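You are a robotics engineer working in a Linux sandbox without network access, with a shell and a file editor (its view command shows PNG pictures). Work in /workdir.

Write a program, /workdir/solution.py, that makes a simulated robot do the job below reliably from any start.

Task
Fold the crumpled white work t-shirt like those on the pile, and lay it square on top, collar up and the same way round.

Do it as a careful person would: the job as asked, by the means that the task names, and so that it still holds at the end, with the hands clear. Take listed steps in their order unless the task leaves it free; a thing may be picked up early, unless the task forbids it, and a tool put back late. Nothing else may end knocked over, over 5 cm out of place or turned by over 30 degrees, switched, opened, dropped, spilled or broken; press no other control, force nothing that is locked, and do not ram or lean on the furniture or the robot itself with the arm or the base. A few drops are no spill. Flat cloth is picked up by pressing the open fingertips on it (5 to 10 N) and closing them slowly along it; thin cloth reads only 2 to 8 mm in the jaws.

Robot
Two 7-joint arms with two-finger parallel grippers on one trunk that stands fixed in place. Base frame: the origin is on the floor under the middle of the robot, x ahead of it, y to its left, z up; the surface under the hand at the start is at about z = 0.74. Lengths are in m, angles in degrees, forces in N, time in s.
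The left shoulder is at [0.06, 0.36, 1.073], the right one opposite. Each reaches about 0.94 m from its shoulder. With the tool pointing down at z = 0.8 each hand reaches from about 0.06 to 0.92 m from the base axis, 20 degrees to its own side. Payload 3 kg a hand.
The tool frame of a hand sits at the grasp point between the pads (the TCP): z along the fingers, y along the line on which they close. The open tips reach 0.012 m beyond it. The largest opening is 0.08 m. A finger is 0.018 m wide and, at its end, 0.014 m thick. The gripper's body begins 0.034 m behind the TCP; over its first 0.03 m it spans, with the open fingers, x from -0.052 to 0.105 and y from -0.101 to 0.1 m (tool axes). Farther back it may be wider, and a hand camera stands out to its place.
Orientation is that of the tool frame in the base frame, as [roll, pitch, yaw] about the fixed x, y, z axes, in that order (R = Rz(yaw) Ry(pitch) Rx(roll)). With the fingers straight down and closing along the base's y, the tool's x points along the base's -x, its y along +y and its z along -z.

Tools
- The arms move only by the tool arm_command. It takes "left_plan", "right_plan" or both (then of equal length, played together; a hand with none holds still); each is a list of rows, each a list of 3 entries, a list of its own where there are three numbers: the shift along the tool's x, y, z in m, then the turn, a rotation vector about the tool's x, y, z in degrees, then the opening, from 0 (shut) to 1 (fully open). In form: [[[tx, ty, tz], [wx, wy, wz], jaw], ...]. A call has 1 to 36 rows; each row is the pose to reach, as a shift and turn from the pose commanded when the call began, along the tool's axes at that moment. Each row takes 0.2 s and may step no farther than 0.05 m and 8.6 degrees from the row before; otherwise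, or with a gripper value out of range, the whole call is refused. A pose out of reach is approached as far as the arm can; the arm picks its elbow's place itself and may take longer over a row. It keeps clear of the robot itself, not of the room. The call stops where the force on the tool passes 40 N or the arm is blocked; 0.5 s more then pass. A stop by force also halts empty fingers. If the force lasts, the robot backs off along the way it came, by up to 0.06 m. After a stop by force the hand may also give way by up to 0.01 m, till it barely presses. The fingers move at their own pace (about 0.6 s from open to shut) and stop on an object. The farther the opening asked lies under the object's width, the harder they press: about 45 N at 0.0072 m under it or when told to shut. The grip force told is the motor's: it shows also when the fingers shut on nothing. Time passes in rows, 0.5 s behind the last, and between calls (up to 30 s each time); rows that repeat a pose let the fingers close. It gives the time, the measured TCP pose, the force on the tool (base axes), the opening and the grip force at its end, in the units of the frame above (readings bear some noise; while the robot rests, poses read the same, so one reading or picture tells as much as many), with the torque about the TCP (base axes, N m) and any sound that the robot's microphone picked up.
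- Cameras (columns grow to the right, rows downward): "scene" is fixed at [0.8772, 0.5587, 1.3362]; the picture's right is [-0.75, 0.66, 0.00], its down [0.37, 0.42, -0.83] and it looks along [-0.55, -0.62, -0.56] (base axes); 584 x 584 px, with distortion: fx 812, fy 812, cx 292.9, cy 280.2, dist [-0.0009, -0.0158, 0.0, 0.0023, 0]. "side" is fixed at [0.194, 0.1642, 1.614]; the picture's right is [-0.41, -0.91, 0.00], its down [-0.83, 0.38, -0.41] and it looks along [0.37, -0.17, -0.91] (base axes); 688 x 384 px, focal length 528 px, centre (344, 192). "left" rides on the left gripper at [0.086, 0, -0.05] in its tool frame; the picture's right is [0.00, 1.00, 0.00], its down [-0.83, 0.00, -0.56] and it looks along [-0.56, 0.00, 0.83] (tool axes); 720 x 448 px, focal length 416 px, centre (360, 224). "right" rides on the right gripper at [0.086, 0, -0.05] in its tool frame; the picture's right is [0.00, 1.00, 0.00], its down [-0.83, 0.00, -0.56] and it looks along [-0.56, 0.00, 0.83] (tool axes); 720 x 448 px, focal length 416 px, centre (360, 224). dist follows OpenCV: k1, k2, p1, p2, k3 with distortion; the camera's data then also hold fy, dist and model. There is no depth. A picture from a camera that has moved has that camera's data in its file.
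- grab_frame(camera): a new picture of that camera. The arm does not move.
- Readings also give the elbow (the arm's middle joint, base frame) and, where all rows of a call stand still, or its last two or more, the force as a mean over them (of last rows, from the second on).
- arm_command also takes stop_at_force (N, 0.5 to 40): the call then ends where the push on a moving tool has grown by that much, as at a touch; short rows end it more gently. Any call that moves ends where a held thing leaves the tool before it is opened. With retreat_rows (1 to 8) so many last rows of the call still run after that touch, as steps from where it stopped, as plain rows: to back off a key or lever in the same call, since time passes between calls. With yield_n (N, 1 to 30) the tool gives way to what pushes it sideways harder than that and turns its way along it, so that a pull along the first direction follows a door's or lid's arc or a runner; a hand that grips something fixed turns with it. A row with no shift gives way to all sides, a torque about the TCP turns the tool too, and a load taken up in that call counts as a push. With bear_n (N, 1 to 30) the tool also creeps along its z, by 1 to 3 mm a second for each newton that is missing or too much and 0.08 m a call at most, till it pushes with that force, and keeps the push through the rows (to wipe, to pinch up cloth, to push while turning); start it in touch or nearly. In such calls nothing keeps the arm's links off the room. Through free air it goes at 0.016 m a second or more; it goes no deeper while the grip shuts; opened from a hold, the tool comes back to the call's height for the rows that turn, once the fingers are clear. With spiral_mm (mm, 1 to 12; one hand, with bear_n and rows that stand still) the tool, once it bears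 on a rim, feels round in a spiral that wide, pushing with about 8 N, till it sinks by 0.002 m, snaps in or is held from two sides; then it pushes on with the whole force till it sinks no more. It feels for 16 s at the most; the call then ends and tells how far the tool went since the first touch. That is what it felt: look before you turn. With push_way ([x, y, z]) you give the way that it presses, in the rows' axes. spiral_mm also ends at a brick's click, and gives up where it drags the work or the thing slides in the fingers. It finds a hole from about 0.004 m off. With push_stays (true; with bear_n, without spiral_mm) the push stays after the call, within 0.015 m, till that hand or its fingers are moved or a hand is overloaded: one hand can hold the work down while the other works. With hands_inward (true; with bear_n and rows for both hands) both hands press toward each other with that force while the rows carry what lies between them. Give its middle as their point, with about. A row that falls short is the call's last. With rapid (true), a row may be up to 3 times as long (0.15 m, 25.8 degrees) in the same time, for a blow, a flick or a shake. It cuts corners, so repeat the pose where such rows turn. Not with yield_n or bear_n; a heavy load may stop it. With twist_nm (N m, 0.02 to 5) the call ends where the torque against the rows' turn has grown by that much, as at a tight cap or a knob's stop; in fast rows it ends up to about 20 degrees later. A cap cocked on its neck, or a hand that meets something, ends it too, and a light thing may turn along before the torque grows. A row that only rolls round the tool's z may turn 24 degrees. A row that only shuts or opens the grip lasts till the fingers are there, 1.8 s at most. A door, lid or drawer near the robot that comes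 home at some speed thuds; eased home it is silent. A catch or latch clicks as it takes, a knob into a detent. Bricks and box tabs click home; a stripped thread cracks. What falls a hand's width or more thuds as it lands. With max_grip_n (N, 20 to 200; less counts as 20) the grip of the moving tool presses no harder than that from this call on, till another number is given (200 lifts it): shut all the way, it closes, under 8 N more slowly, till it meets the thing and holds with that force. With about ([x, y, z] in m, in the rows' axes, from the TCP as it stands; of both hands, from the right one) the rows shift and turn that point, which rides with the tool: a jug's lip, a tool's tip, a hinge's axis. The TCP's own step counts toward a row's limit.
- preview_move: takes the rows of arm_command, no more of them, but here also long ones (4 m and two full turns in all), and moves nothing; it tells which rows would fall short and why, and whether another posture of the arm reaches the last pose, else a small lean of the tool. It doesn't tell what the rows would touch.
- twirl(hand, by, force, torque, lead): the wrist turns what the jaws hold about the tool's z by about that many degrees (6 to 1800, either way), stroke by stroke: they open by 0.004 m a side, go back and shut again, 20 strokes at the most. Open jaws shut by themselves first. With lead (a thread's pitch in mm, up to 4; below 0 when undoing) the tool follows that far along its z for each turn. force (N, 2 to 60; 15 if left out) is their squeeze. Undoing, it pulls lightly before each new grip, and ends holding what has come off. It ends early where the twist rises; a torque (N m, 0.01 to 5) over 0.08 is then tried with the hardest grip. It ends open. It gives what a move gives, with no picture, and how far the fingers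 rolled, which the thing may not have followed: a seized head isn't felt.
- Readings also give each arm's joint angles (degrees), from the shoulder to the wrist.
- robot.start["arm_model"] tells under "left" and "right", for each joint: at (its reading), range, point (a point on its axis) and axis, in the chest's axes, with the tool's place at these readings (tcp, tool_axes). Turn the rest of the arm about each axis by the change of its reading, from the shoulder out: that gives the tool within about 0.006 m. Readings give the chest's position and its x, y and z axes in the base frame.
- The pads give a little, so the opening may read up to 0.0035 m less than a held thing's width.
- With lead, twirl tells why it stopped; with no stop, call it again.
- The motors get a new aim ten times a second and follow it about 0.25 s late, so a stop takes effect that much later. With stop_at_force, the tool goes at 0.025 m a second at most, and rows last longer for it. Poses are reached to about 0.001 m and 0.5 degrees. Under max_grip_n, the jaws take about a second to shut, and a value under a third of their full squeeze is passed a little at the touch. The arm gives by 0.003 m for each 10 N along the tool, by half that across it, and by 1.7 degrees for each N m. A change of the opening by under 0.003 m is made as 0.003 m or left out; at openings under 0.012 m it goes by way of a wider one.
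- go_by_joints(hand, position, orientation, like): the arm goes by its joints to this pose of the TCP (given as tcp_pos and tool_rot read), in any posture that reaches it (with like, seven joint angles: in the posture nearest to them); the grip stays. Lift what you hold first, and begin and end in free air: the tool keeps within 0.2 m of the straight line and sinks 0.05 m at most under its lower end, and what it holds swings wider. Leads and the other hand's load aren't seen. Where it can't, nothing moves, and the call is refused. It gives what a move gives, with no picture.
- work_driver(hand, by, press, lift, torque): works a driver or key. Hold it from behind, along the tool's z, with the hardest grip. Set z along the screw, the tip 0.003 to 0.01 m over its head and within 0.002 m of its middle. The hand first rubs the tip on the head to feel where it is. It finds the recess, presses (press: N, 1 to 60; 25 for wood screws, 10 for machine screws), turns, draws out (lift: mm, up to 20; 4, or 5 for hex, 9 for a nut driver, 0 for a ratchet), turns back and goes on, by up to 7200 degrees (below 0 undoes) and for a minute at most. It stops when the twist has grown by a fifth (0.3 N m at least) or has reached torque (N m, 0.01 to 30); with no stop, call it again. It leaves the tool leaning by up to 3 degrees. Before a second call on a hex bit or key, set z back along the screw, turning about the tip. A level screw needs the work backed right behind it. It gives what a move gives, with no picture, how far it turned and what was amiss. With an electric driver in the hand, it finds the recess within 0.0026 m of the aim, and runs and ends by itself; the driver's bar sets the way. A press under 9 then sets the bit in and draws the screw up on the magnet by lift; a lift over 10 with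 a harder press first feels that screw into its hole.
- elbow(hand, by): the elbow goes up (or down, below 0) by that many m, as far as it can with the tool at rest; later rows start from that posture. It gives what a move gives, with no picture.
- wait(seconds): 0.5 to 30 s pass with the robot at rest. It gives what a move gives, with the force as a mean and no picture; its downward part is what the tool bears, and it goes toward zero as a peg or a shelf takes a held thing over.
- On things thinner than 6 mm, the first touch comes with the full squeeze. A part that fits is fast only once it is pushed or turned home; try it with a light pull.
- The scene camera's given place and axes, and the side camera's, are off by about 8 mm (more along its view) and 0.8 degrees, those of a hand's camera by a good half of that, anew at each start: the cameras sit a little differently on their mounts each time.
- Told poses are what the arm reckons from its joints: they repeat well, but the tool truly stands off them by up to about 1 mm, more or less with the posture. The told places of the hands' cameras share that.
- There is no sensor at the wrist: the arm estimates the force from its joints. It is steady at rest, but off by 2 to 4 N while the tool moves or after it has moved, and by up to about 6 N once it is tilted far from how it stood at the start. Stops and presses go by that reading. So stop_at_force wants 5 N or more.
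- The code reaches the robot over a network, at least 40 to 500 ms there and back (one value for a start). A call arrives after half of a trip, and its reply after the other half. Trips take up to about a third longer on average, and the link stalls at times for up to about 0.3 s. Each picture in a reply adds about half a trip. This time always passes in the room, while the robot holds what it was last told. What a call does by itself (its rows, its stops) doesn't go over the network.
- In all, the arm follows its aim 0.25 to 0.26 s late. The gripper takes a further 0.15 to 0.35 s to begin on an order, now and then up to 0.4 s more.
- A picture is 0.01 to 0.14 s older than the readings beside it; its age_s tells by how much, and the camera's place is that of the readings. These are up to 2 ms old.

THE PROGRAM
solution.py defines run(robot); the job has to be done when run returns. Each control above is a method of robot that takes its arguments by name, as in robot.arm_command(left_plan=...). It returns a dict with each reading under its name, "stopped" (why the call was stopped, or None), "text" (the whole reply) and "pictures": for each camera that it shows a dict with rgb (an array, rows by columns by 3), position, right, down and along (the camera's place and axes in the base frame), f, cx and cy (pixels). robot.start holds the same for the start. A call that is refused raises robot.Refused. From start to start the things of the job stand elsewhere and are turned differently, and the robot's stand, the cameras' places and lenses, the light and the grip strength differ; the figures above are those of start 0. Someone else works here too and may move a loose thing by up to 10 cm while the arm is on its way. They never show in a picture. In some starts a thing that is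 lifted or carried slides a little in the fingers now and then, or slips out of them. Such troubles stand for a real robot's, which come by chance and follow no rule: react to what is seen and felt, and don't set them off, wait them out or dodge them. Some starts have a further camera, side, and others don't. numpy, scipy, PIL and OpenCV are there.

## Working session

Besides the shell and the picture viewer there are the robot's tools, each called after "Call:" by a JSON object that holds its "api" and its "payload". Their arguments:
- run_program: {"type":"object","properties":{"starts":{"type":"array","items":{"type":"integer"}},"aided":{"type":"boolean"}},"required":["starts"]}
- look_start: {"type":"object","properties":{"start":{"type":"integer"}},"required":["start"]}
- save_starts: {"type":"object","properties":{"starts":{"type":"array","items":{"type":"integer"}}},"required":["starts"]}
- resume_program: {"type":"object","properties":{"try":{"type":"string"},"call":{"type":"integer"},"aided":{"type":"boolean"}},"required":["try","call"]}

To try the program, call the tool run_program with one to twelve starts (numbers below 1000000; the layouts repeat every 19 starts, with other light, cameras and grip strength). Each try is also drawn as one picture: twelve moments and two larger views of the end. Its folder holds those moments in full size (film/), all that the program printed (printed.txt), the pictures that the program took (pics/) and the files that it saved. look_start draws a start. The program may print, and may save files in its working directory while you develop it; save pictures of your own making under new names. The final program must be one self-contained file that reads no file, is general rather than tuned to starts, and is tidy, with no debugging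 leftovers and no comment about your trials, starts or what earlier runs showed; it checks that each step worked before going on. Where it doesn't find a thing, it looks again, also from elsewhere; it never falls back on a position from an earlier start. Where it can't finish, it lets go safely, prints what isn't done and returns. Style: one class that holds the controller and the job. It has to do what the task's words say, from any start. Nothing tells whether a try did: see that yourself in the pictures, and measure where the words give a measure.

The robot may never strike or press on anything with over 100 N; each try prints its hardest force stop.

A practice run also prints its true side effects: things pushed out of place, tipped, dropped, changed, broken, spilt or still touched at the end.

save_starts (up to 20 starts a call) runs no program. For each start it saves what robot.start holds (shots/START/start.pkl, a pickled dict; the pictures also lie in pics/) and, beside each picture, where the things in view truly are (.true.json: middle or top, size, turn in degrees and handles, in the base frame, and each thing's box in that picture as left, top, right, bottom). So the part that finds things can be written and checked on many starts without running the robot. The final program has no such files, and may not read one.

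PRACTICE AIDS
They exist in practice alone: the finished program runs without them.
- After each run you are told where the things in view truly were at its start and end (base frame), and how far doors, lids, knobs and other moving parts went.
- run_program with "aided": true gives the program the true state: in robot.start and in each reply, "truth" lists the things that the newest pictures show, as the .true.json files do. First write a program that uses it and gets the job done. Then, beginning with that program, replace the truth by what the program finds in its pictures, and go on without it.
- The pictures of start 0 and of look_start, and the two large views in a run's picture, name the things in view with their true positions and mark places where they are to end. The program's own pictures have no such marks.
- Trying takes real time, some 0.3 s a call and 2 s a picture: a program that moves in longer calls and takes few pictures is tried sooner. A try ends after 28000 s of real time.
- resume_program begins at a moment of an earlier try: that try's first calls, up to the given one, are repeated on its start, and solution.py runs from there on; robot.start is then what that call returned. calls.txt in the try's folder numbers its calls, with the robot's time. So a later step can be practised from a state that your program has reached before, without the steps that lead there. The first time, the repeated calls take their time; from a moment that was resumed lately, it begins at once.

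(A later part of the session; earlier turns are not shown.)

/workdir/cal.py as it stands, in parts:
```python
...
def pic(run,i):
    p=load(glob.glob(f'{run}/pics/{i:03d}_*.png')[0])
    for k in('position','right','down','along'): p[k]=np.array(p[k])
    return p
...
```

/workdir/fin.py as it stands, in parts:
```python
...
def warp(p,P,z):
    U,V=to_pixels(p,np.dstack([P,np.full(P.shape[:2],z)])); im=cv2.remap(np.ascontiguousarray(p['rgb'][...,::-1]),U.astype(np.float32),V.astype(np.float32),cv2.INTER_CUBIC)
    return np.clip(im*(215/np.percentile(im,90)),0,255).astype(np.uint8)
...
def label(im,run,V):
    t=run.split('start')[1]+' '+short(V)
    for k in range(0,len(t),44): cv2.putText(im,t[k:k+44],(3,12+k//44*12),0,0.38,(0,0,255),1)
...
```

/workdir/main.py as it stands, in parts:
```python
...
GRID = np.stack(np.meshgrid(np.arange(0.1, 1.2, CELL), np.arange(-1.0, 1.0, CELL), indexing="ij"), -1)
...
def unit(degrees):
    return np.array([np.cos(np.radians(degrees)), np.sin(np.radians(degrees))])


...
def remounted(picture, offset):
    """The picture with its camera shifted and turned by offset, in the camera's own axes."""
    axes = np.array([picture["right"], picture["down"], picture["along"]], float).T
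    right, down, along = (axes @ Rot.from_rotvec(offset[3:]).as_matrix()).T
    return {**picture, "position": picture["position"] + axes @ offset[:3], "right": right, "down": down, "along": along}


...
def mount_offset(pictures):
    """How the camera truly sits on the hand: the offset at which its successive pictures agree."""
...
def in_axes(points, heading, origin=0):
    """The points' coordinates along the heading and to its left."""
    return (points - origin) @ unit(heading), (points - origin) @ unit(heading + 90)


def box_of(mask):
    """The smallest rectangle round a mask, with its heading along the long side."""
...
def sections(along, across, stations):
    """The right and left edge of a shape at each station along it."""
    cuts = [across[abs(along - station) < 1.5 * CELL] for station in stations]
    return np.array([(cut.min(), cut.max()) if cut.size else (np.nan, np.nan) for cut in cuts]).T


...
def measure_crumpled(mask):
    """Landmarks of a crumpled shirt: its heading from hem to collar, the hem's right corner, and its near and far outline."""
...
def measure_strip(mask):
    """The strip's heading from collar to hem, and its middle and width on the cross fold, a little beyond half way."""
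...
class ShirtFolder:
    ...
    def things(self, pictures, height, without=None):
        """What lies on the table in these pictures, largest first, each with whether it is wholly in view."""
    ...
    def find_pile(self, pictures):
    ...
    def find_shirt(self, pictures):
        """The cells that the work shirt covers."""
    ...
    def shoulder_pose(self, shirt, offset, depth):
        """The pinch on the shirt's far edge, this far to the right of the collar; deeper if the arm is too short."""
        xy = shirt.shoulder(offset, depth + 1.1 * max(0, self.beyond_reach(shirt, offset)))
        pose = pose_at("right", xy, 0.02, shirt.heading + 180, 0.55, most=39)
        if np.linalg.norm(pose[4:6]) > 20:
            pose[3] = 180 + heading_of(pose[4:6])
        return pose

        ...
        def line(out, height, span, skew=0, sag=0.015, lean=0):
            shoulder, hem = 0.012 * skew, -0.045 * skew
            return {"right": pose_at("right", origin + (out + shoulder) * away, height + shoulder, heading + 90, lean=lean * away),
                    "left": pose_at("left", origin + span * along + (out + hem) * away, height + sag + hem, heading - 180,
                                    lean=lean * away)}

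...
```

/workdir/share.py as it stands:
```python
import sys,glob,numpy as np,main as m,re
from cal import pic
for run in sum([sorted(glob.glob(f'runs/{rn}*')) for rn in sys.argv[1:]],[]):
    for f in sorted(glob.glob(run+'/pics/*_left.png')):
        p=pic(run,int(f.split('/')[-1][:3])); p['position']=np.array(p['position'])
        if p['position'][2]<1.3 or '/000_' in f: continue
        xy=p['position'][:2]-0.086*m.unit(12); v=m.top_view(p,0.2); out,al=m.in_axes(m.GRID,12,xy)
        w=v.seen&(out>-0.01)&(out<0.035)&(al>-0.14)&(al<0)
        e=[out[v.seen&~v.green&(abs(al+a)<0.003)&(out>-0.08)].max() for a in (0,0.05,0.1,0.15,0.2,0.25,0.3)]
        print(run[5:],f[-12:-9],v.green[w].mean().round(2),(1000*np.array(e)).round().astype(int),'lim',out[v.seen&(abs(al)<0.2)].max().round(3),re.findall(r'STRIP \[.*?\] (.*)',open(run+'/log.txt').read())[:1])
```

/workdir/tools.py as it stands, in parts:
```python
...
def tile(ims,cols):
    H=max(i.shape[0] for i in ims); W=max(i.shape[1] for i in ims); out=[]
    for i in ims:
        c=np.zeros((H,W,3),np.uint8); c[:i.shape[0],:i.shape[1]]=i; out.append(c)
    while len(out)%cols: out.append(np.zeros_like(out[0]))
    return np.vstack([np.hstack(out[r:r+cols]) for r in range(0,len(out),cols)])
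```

View /workdir/v/e.jpg

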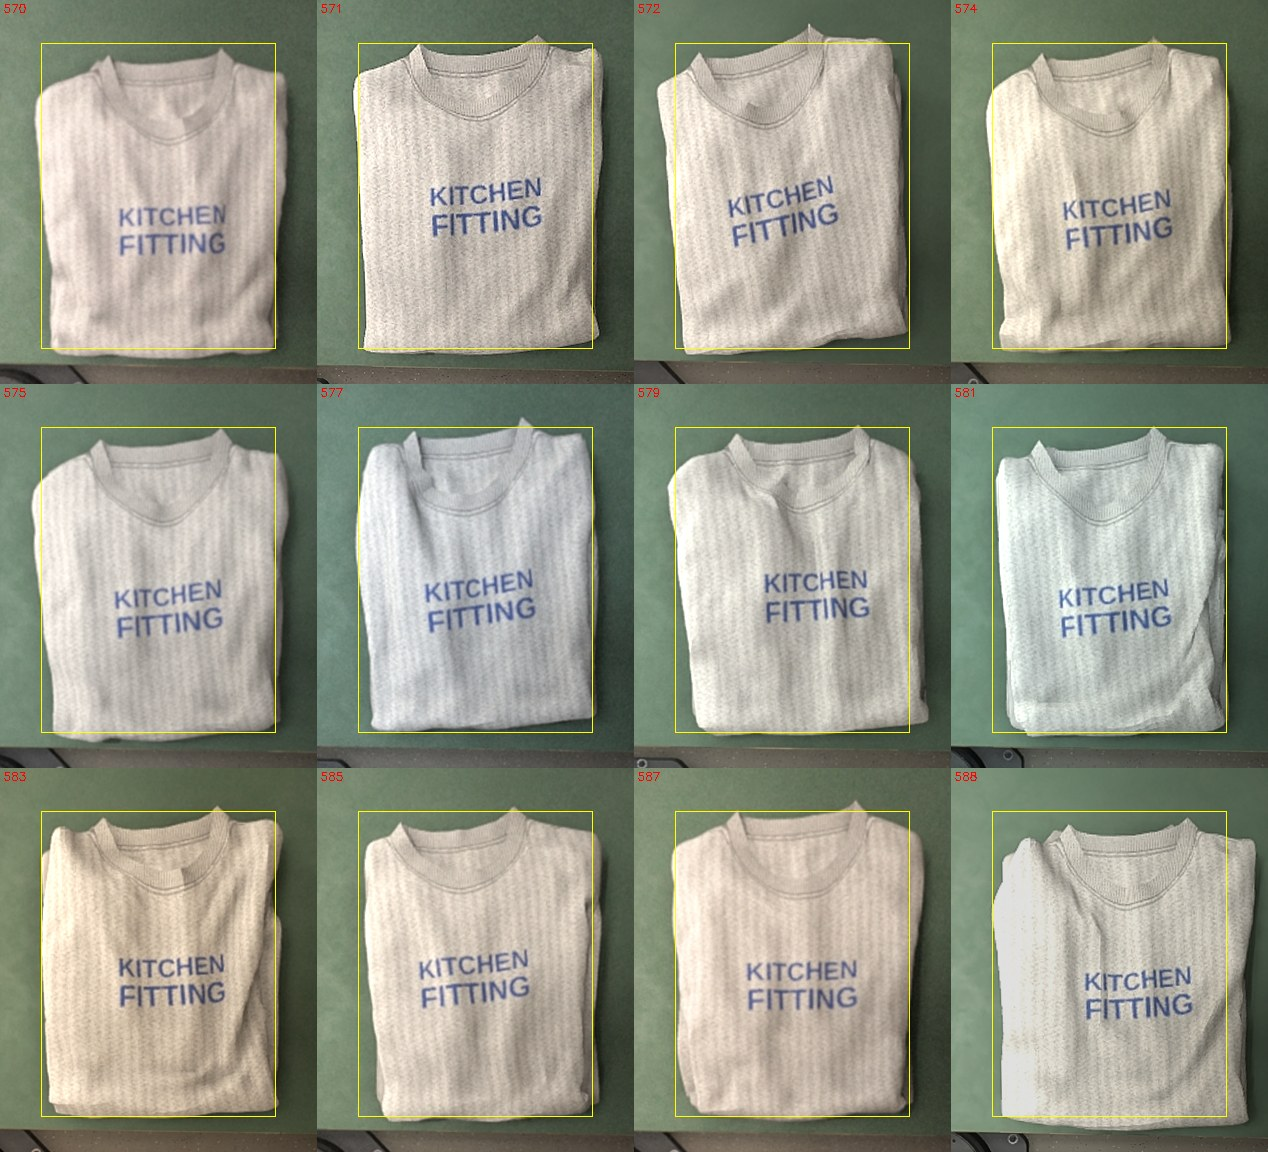

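```bash
cd /workdir && for r in $(ls runs | cut -c1-3 | sort -u); do f=$(ls -d runs/${r}_* | head -1); echo "$r $(grep -hE '^\s+(SHOULDER_GRIP|STRIP_WIDTH|HEM_GRIP|SHOULDER_DEPTH) ' $f/solution.py | sed 's/#.*//' | tr -s ' ' | tr '\n' ';') $(grep -hoE 'shoulder, hem = .*' $f/solution.py | head -1) $(cat runs/${r}_*/log.txt 2>/dev/null | grep -oE "'(SHOULDER_[A-Z]+|SH_[A-Z]+|SPAN|JAW[A-Z_]*)': [0-9.]+" | sort | uniq -c | tr -s ' ' | tr '\n' ';')"; done | awk 'NF>1' | cut -c1-260; cat gp.py | head -30
```

```text
013  HEM_GRIP = 0.129; SHOULDER_GRIP = 0.048; SHOULDER_DEPTH = 0.012; shoulder, hem = bulge * self.LAY_SHOULDER, bulge * self.LAY_HEM 
015  HEM_GRIP = 0.129; SHOULDER_GRIP = 0.048; SHOULDER_DEPTH = 0.012; shoulder, hem = bulge * self.LAY_SHOULDER, bulge * self.LAY_HEM 
016  HEM_GRIP = 0.129; SHOULDER_GRIP = 0.048; SHOULDER_DEPTH = 0.012; shoulder, hem = bulge * self.LAY_SHOULDER, bulge * self.LAY_HEM 
017  HEM_GRIP = 0.129; SHOULDER_GRIP = 0.048; SHOULDER_DEPTH = 0.012; shoulder, hem = bulge * self.LAY_SHOULDER, bulge * self.LAY_HEM  1 'SPAN': 0.11; 3 'SPAN': 0.15;
018  HEM_GRIP = 0.129; SHOULDER_GRIP = 0.048; SHOULDER_DEPTH = 0.012; STRIP_WIDTH = 0.262; shoulder, hem = 0.012 * skew, -0.045 * skew  8 'SPAN': 0.115;
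019  HEM_GRIP = 0.129; SHOULDER_GRIP = 0.048; SHOULDER_DEPTH = 0.012; STRIP_WIDTH = 0.262; shoulder, hem = 0.012 * skew, -0.045 * skew 
020  HEM_GRIP = 0.129; SHOULDER_GRIP = 0.048; SHOULDER_DEPTH = 0.012; STRIP_WIDTH = 0.262; shoulder, hem = 0.012 * skew, -0.045 * skew 
022  HEM_GRIP = 0.129; SHOULDER_GRIP = 0.048; SHOULDER_DEPTH = 0.005; STRIP_WIDTH = 0.262; shoulder, hem = 0.012 * skew, -0.045 * skew 
023  HEM_GRIP = 0.129; SHOULDER_GRIP = 0.048; SHOULDER_DEPTH = 0.005; STRIP_WIDTH = 0.262; shoulder, hem = 0.012 * skew, -0.045 * skew 
024  HEM_GRIP = 0.129; SHOULDER_GRIP = 0.048; SHOULDER_DEPTH = 0.005; STRIP_WIDTH = 0.262; shoulder, hem = 0.012 * skew, -0.045 * skew 
025  HEM_GRIP = 0.129; SHOULDER_GRIP = 0.048; SHOULDER_DEPTH = 0.005; STRIP_WIDTH = 0.262; shoulder, hem = 0.012 * skew, -0.045 * skew 
026  HEM_GRIP = 0.129; SHOULDER_GRIP = 0.048; SHOULDER_DEPTH = 0.005; STRIP_WIDTH = 0.262; shoulder, hem = 0.012 * skew, -0.045 * skew 
027  HEM_GRIP = 0.129 ; SHOULDER_GRIP = 0.048 ; SHOULDER_DEPTH = 0.005 ; STRIP_WIDTH = 0.264 ; shoulder, hem = 0.012 * skew, -0.045 * skew 
028  HEM_GRIP = 0.129 ; SHOULDER_GRIP = 0.048 ; SHOULDER_DEPTH = 0.005 ; STRIP_WIDTH = 0.264 ; shoulder, hem = 0.012 * skew, -0.045 * skew 
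029  HEM_GRIP = 0.129 ; SHOULDER_GRIP = 0.048 ; SHOULDER_DEPTH = 0.005 ; STRIP_WIDTH = 0.264 ; shoulder, hem = 0.012 * skew, -0.045 * skew 
030  HEM_GRIP = 0.129 ; SHOULDER_GRIP = 0.048 ; SHOULDER_DEPTH = 0.005 ; STRIP_WIDTH = 0.264 ; shoulder, hem = 0.012 * skew, -0.045 * skew 
031  HEM_GRIP = 0.129 ; SHOULDER_GRIP = 0.048 ; SHOULDER_DEPTH = 0.005 ; STRIP_WIDTH = 0.264 ; shoulder, hem = 0.012 * skew, -0.045 * skew 
032  HEM_GRIP = 0.129 ; SHOULDER_GRIP = 0.048 ; SHOULDER_DEPTH = 0.005 ; STRIP_WIDTH = 0.264 ; shoulder, hem = 0.012 * skew, -0.045 * skew 
033  HEM_GRIP = 0.129 ; SHOULDER_GRIP = 0.048 ; SHOULDER_DEPTH = 0.005 ; STRIP_WIDTH = 0.264 ; shoulder, hem = 0.012 * skew, -0.045 * skew 
034  HEM_GRIP = 0.129 ; SHOULDER_GRIP = 0.048 ; SHOULDER_DEPTH = 0.005 ; STRIP_WIDTH = 0.264 ; shoulder, hem = 0.012 * skew, -0.045 * skew 
035  HEM_GRIP = 0.129 ; SHOULDER_GRIP = 0.048 ; SHOULDER_DEPTH = 0.005 ; STRIP_WIDTH = 0.264 ; shoulder, hem = 0.012 * skew, -0.045 * skew 
036  HEM_GRIP = 0.129 ; SHOULDER_GRIP = 0.048 ; SHOULDER_DEPTH = 0.005 ; STRIP_WIDTH = 0.264 ; shoulder, hem = 0.012 * skew, -0.045 * skew 
037  HEM_GRIP = 0.129 ; SHOULDER_GRIP = 0.048 ; SHOULDER_DEPTH = 0.005 ; STRIP_WIDTH = 0.264 ; shoulder, hem = 0.012 * skew, -0.045 * skew 
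038  HEM_GRIP = 0.129 ; SHOULDER_GRIP = 0.048 ; SHOULDER_DEPTH = 0.005 ; STRIP_WIDTH = 0.264 ; shoulder, hem = 0.012 * skew, -0.045 * skew 
039  HEM_GRIP = 0.129 ; SHOULDER_GRIP = 0.048 ; SHOULDER_DEPTH = 0.005 ; STRIP_WIDTH = 0.264 ; shoulder, hem = 0.012 * skew, -0.045 * skew 
040  HEM_GRIP = 0.129 ; SHOULDER_GRIP = 0.048 ; SHOULDER_DEPTH = 0.005 ; STRIP_WIDTH = 0.264 ; shoulder, hem = 0.012 * skew, -0.045 * skew 
041  HEM_GRIP = 0.129 ; SHOULDER_GRIP = 0.048 ; SHOULDER_DEPTH = 0.005 ; STRIP_WIDTH = 0.264 ; shoulder, hem = 0.012 * skew, -0.045 * skew 
042  HEM_GRIP = 0.129 ; SHOULDER_GRIP = 0.048 ; SHOULDER_DEPTH = 0.005 ; STRIP_WIDTH = 0.264 ; shoulder, hem = 0.012 * skew, -0.045 * skew 
043  HEM_GRIP = 0.129 ; SHOULDER_GRIP = 0.048 ; SHOULDER_DEPTH = 0.005 ; STRIP_WIDTH = 0.264 ; shoulder, hem = 0.012 * skew, -0.045 * skew 
044  HEM_GRIP = 0.129 ; SHOULDER_GRIP = 0.048 ; SHOULDER_DEPTH = 0.005 ; STRIP_WIDTH = 0.264 ; shoulder, hem = 0.012 * skew, -0.045 * skew 
045  HEM_GRIP = 0.129 ; SHOULDER_GRIP = 0.048 ; SHOULDER_DEPTH = 0.005 ; STRIP_WIDTH = 0.264 ; shoulder, hem = 0.012 * skew, -0.045 * skew 
046  HEM_GRIP = 0.129 ; SHOULDER_GRIP = 0.048 ; SHOULDER_DEPTH = 0.005 ; STRIP_WIDTH = 0.264 ; shoulder, hem = 0.012 * skew, -0.045 * skew 
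047  HEM_GRIP = 0.129 ; SHOULDER_GRIP = 0.048 ; SHOULDER_DEPTH = 0.005 ; STRIP_WIDTH = 0.252 ; shoulder, hem = 0.012 * skew, -0.045 * skew 
048  HEM_GRIP = 0.129 ; SHOULDER_GRIP = 0.048 ; SHOULDER_DEPTH = 0.005 ; STRIP_WIDTH = 0.264 ; shoulder, hem = 0.012 * skew, -0.045 * skew 
049  HEM_GRIP = 0.129 ; SHOULDER_GRIP = 0.048 ; SHOULDER_DEPTH = 0.005 ; STRIP_WIDTH = 0.264 ; shoulder, hem = 0.012 * skew, -0.045 * skew 
"""gp.py run...: the crumpled shirt with the wanted and the used shoulder pinch"""
import sys
from fin2 import *
import main as M
ims=[]
for run in sys.argv[1:]:
    run='runs/'+run; m,V,S,L=shots(run); ps=[remount(pic(run,s[2]),m) for s in S[:3]]
    class R: start={h+k:v for h in M.HANDS for k,v in (('_grip_width',.08),('_tcp_pos',[0,0,0]),('_tool_rot',[180,0,180]))}
    d=M.ShirtFolder(R); d.find_pile(ps[:2]); cloth=d.find_shirt(ps); sh=M.measure_crumpled(cloth)
    w=sh.shoulder(d.SHOULDER_GRIP,d.SHOULDER_DEPTH); p=d.shoulder_pose(sh,w); print(run,sh.heading,w.round(3),p.round(3),round(d.beyond_reach(sh,d.SHOULDER_GRIP),3))
    print([re.sub(r'\| l .*\| r','',l)[:150] for l in L.split('\n') if 'pinch<grip_side' in l and l[0]=='['][1:3])
    res=0.0007; u=M.unit(sh.heading); v=M.unit(sh.heading+90); a,b=np.meshgrid(np.arange(0.06,-0.26,-res),np.arange(0.25,-0.22,-res),indexing='ij')
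    im=warp(ps[2],w+a[...,None]*u+b[...,None]*v,0.748)
    for q,c in ((w,(0,0,255)),(p[:2],(255,0,0))): cv2.circle(im,(int((0.25-(q-w)@v)/res),int((0.06-(q-w)@u)/res)),4,c,-1)
    ims.append(im)
cv2.imwrite('v/o.jpg',tools.tile(ims,2),[1,88])
```

```bash
cd /workdir && cat > sc.py <<'EOF'
"""sc.py RUN [starts]: strips of clean builds"""
import sys,glob,numpy as np,cv2,tools,main as M
from cal import pic
from fin2 import warp,label
class R: start={h+k:v for h in M.HANDS for k,v in (('_grip_width',.08),('_tcp_pos',[0,0,0]),('_tool_rot',[180,0,180]))}
def P(run,i): p=pic(run,i); p['position']=np.array(p['position']); return p
ims=[]
for run in [f'runs/{sys.argv[1]}_start{s}' for s in sys.argv[2:]] or sorted(glob.glob(f'runs/{sys.argv[1]}_*'),key=lambda r:int(r.split('start')[1])):
    ids=lambda c:sorted(int(p.split('/')[-1][:3]) for p in glob.glob(f'{run}/pics/*_{c}.png') if '/000_' not in p)
    r,l=ids('right'),ids('left'); off=M.mount_offset([P(run,i) for i in r[:3]]); G=lambda i:M.remounted(P(run,i),off)
    d=M.ShirtFolder(R); d.things([G(i) for i in r[:3]],0.005)
    hang=[i for i in l if P(run,i)['position'][2]>1.3][-1]; p=G([i for i in r if i>hang][0])
    mask=d.things([p],0.005)[0][0]; s=M.measure_strip(mask); b=M.box_of(mask)
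    al,ac=M.in_axes(M.GRID[mask],s.heading,s.centre); rr,ll=M.sections(al,ac,al.min()+np.array([0.06,0.12,0.24,0.36,0.48,0.62]))
    print(run[5:],round(s.heading,1),round(b.length,3),(ll-rr).round(3))
    u=M.unit(s.heading); v=np.array([u[1],-u[0]]); res=0.0016
    a,bb=np.meshgrid(np.arange(-0.42,0.36,res),np.arange(0.19,-0.19,-res),indexing='ij'); im=warp(p,s.centre+a[...,None]*u+bb[...,None]*v,0.748)
    for k in(-0.13,0.13): cv2.line(im,(int((0.19+k)/res),0),(int((0.19+k)/res),999),(0,255,255),1)
    label(im,run,''); ims.append(im)
cv2.imwrite('v/s.jpg',tools.tile(ims,6),[1,88])
EOF
timeout 400 python3 sc.py 049
```

```text
049_start570 103.3 0.69 [0.268 0.273 0.273 0.267 0.264 0.256]
049_start571 102.5 0.693 [0.276 0.283 0.278 0.269 0.266 0.266]
049_start572 100.9 0.687 [0.251 0.263 0.265 0.267 0.265 0.259]
049_start574 101.8 0.687 [0.262 0.269 0.27  0.274 0.267 0.256]
049_start575 100.8 0.697 [0.257 0.266 0.271 0.271 0.273 0.265]
049_start577 100.5 0.685 [0.261 0.267 0.262 0.268 0.263 0.259]
049_start579 101.2 0.685 [0.282 0.277 0.279 0.273 0.264 0.263]
049_start581 101.5 0.691 [0.25  0.253 0.246 0.246 0.241 0.245]
049_start583 102.9 0.694 [0.262 0.268 0.27  0.261 0.255 0.25 ]
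049_start585 105.7 0.67 [0.249 0.244 0.249 0.249 0.252 0.261]
049_start587 104.1 0.685 [0.262 0.271 0.266 0.257 0.265 0.265]
049_start588 100.5 0.684 [0.281 0.291 0.292 0.287 0.281 0.27 ]
```

View /workdir/v/s.jpg

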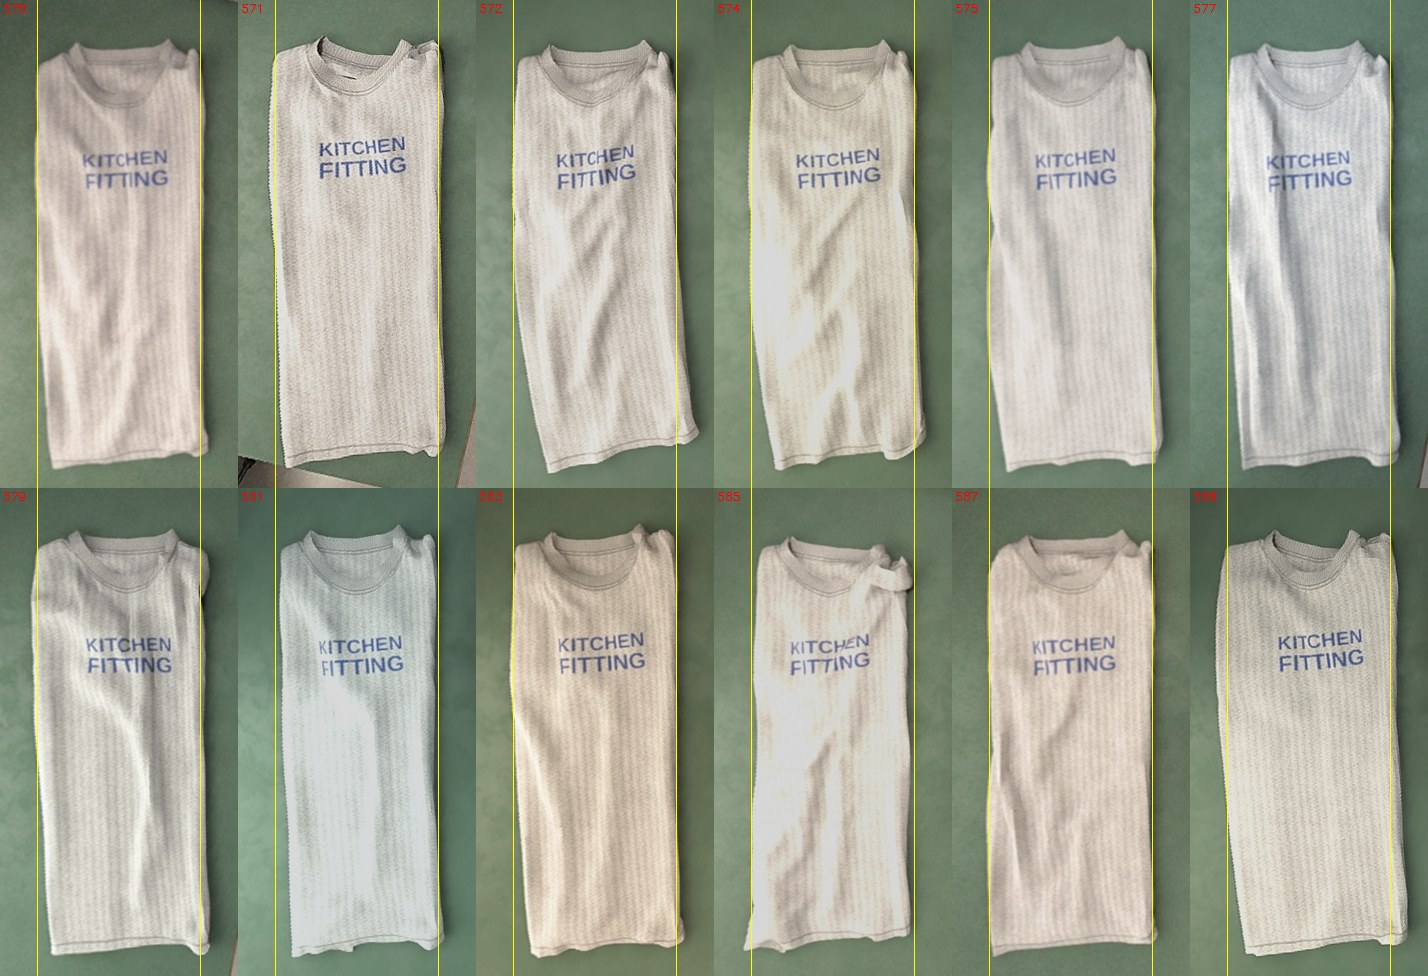

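```bash
cd /workdir && sed -i "s/,re.findall(r'STRIP.*$/)/" share.py && python3 share.py 049; cat > gp2.py <<'EOF'
import sys,glob,numpy as np,cv2,tools,main as M
from cal import pic
from fin2 import warp,label
class R: start={h+k:v for h in M.HANDS for k,v in (('_grip_width',.08),('_tcp_pos',[0,0,0]),('_tool_rot',[180,0,180]))}
def P(run,i): p=pic(run,i); p['position']=np.array(p['position']); return p
ims=[]
for run in sys.argv[1:]:
    run='runs/'+run; r=sorted(int(p.split('/')[-1][:3]) for p in glob.glob(f'{run}/pics/*_right.png') if '/000_' not in p)
    off=M.mount_offset([P(run,i) for i in r[:3]]); ps=[M.remounted(P(run,i),off) for i in r[:4]]
    d=M.ShirtFolder(R); d.look_at=lambda *a,**k:ps[3]; d.find_pile(ps[:2]); cloth=d.find_shirt(ps[:3]); sh=M.measure_crumpled(cloth)
    w=sh.shoulder(d.SHOULDER_GRIP,d.SHOULDER_DEPTH); p=d.shoulder_pose(sh,d.SHOULDER_GRIP,d.SHOULDER_DEPTH); print(run,sh.heading,w.round(3),p.round(3))
    res=0.0004; u=M.unit(sh.heading); v=M.unit(sh.heading+90); a,b=np.meshgrid(np.arange(0.05,-0.11,-res),np.arange(0.13,-0.09,-res),indexing='ij')
    im=warp(ps[2],w+a[...,None]*u+b[...,None]*v,0.748)
    px=lambda q:(int((0.13-(q-w)@v)/res),int((0.05-(q-w)@u)/res))
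    X,Y=M.unit(p[3]),M.unit(p[3]+90)
    for s in (1,-1): cv2.polylines(im,[np.array([px(p[:2]+s*y*Y+x*X) for x,y in ((-.009,.022),(.009,.022),(.009,.036),(-.009,.036))])],True,(0,0,255),1)
    label(im,run,''); ims.append(im)
cv2.imwrite('v/o.jpg',tools.tile(ims,3),[1,88])
EOF
python3 gp2.py 049_start575 049_start577 049_start585 048_start563 047_start540 037_start268 049_start572 049_start581 048_start565
```

```text
049_start570 022 0.61 [-11  -1  17  30  35  38  36] lim 0.043
049_start571 024 0.1 [33 30 31 29 27 23 36] lim 0.039
049_start572 022 0.26 [15 17 29 33 34 35 31] lim 0.043
049_start574 022 0.73 [ 1 -5  5 22 31 35 33] lim 0.04
049_start575 022 0.63 [ 5 -2 10 25 33 36 31] lim 0.042
049_start577 022 0.22 [19 15 34 42 42 42 42] lim 0.042
049_start579 022 0.03 [34 32 34 33 31 30 39] lim 0.04
049_start581 023 0.27 [17 20 25 31 35 35 36] lim 0.043
049_start583 022 0.46 [ 7  9 19 25 30 32 41] lim 0.043
049_start585 022 0.27 [27 23 18 16 16 17 39] lim 0.041
049_start587 022 0.4 [ 0  4 28 40 40 41 41] lim 0.042
049_start588 022 0.04 [31 33 34 37 34 29 39] lim 0.041
runs/049_start575 9 [ 0.709 -0.004] [ 7.09e-01 -4.00e-03  7.60e-01  1.89e+02  0.00e+00  0.00e+00  5.50e-01]
runs/049_start577 1 [ 0.799 -0.045] [ 7.990e-01 -4.500e-02  7.600e-01  1.810e+02  5.521e+00  2.350e+00
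  5.500e-01]
runs/049_start585 9 [0.735 0.014] [7.35e-01 1.40e-02 7.60e-01 1.89e+02 0.00e+00 0.00e+00 5.50e-01]
runs/048_start563 10 [ 0.669 -0.088] [ 6.69e-01 -8.80e-02  7.60e-01  1.90e+02  0.00e+00  0.00e+00  5.50e-01]
runs/047_start540 3 [ 0.807 -0.025] [ 8.0700e-01 -2.5000e-02  7.6000e-01  1.8300e+02  1.0036e+01  4.5040e+00
  5.5000e-01]
runs/037_start268 5 [0.759 0.002] [7.59e-01 2.00e-03 7.60e-01 1.85e+02 8.88e-01 4.60e-01 5.50e-01]
runs/049_start572 5 [0.757 0.008] [7.57e-01 8.00e-03 7.60e-01 1.85e+02 8.84e-01 4.67e-01 5.50e-01]
runs/049_start581 10 [ 0.699 -0.001] [ 6.99e-01 -1.00e-03  7.60e-01  1.90e+02  0.00e+00  0.00e+00  5.50e-01]
runs/048_start565 0 [ 0.755 -0.062] [ 7.55e-01 -6.20e-02  7.60e-01  1.80e+02  0.00e+00  0.00e+00  5.50e-01]
```

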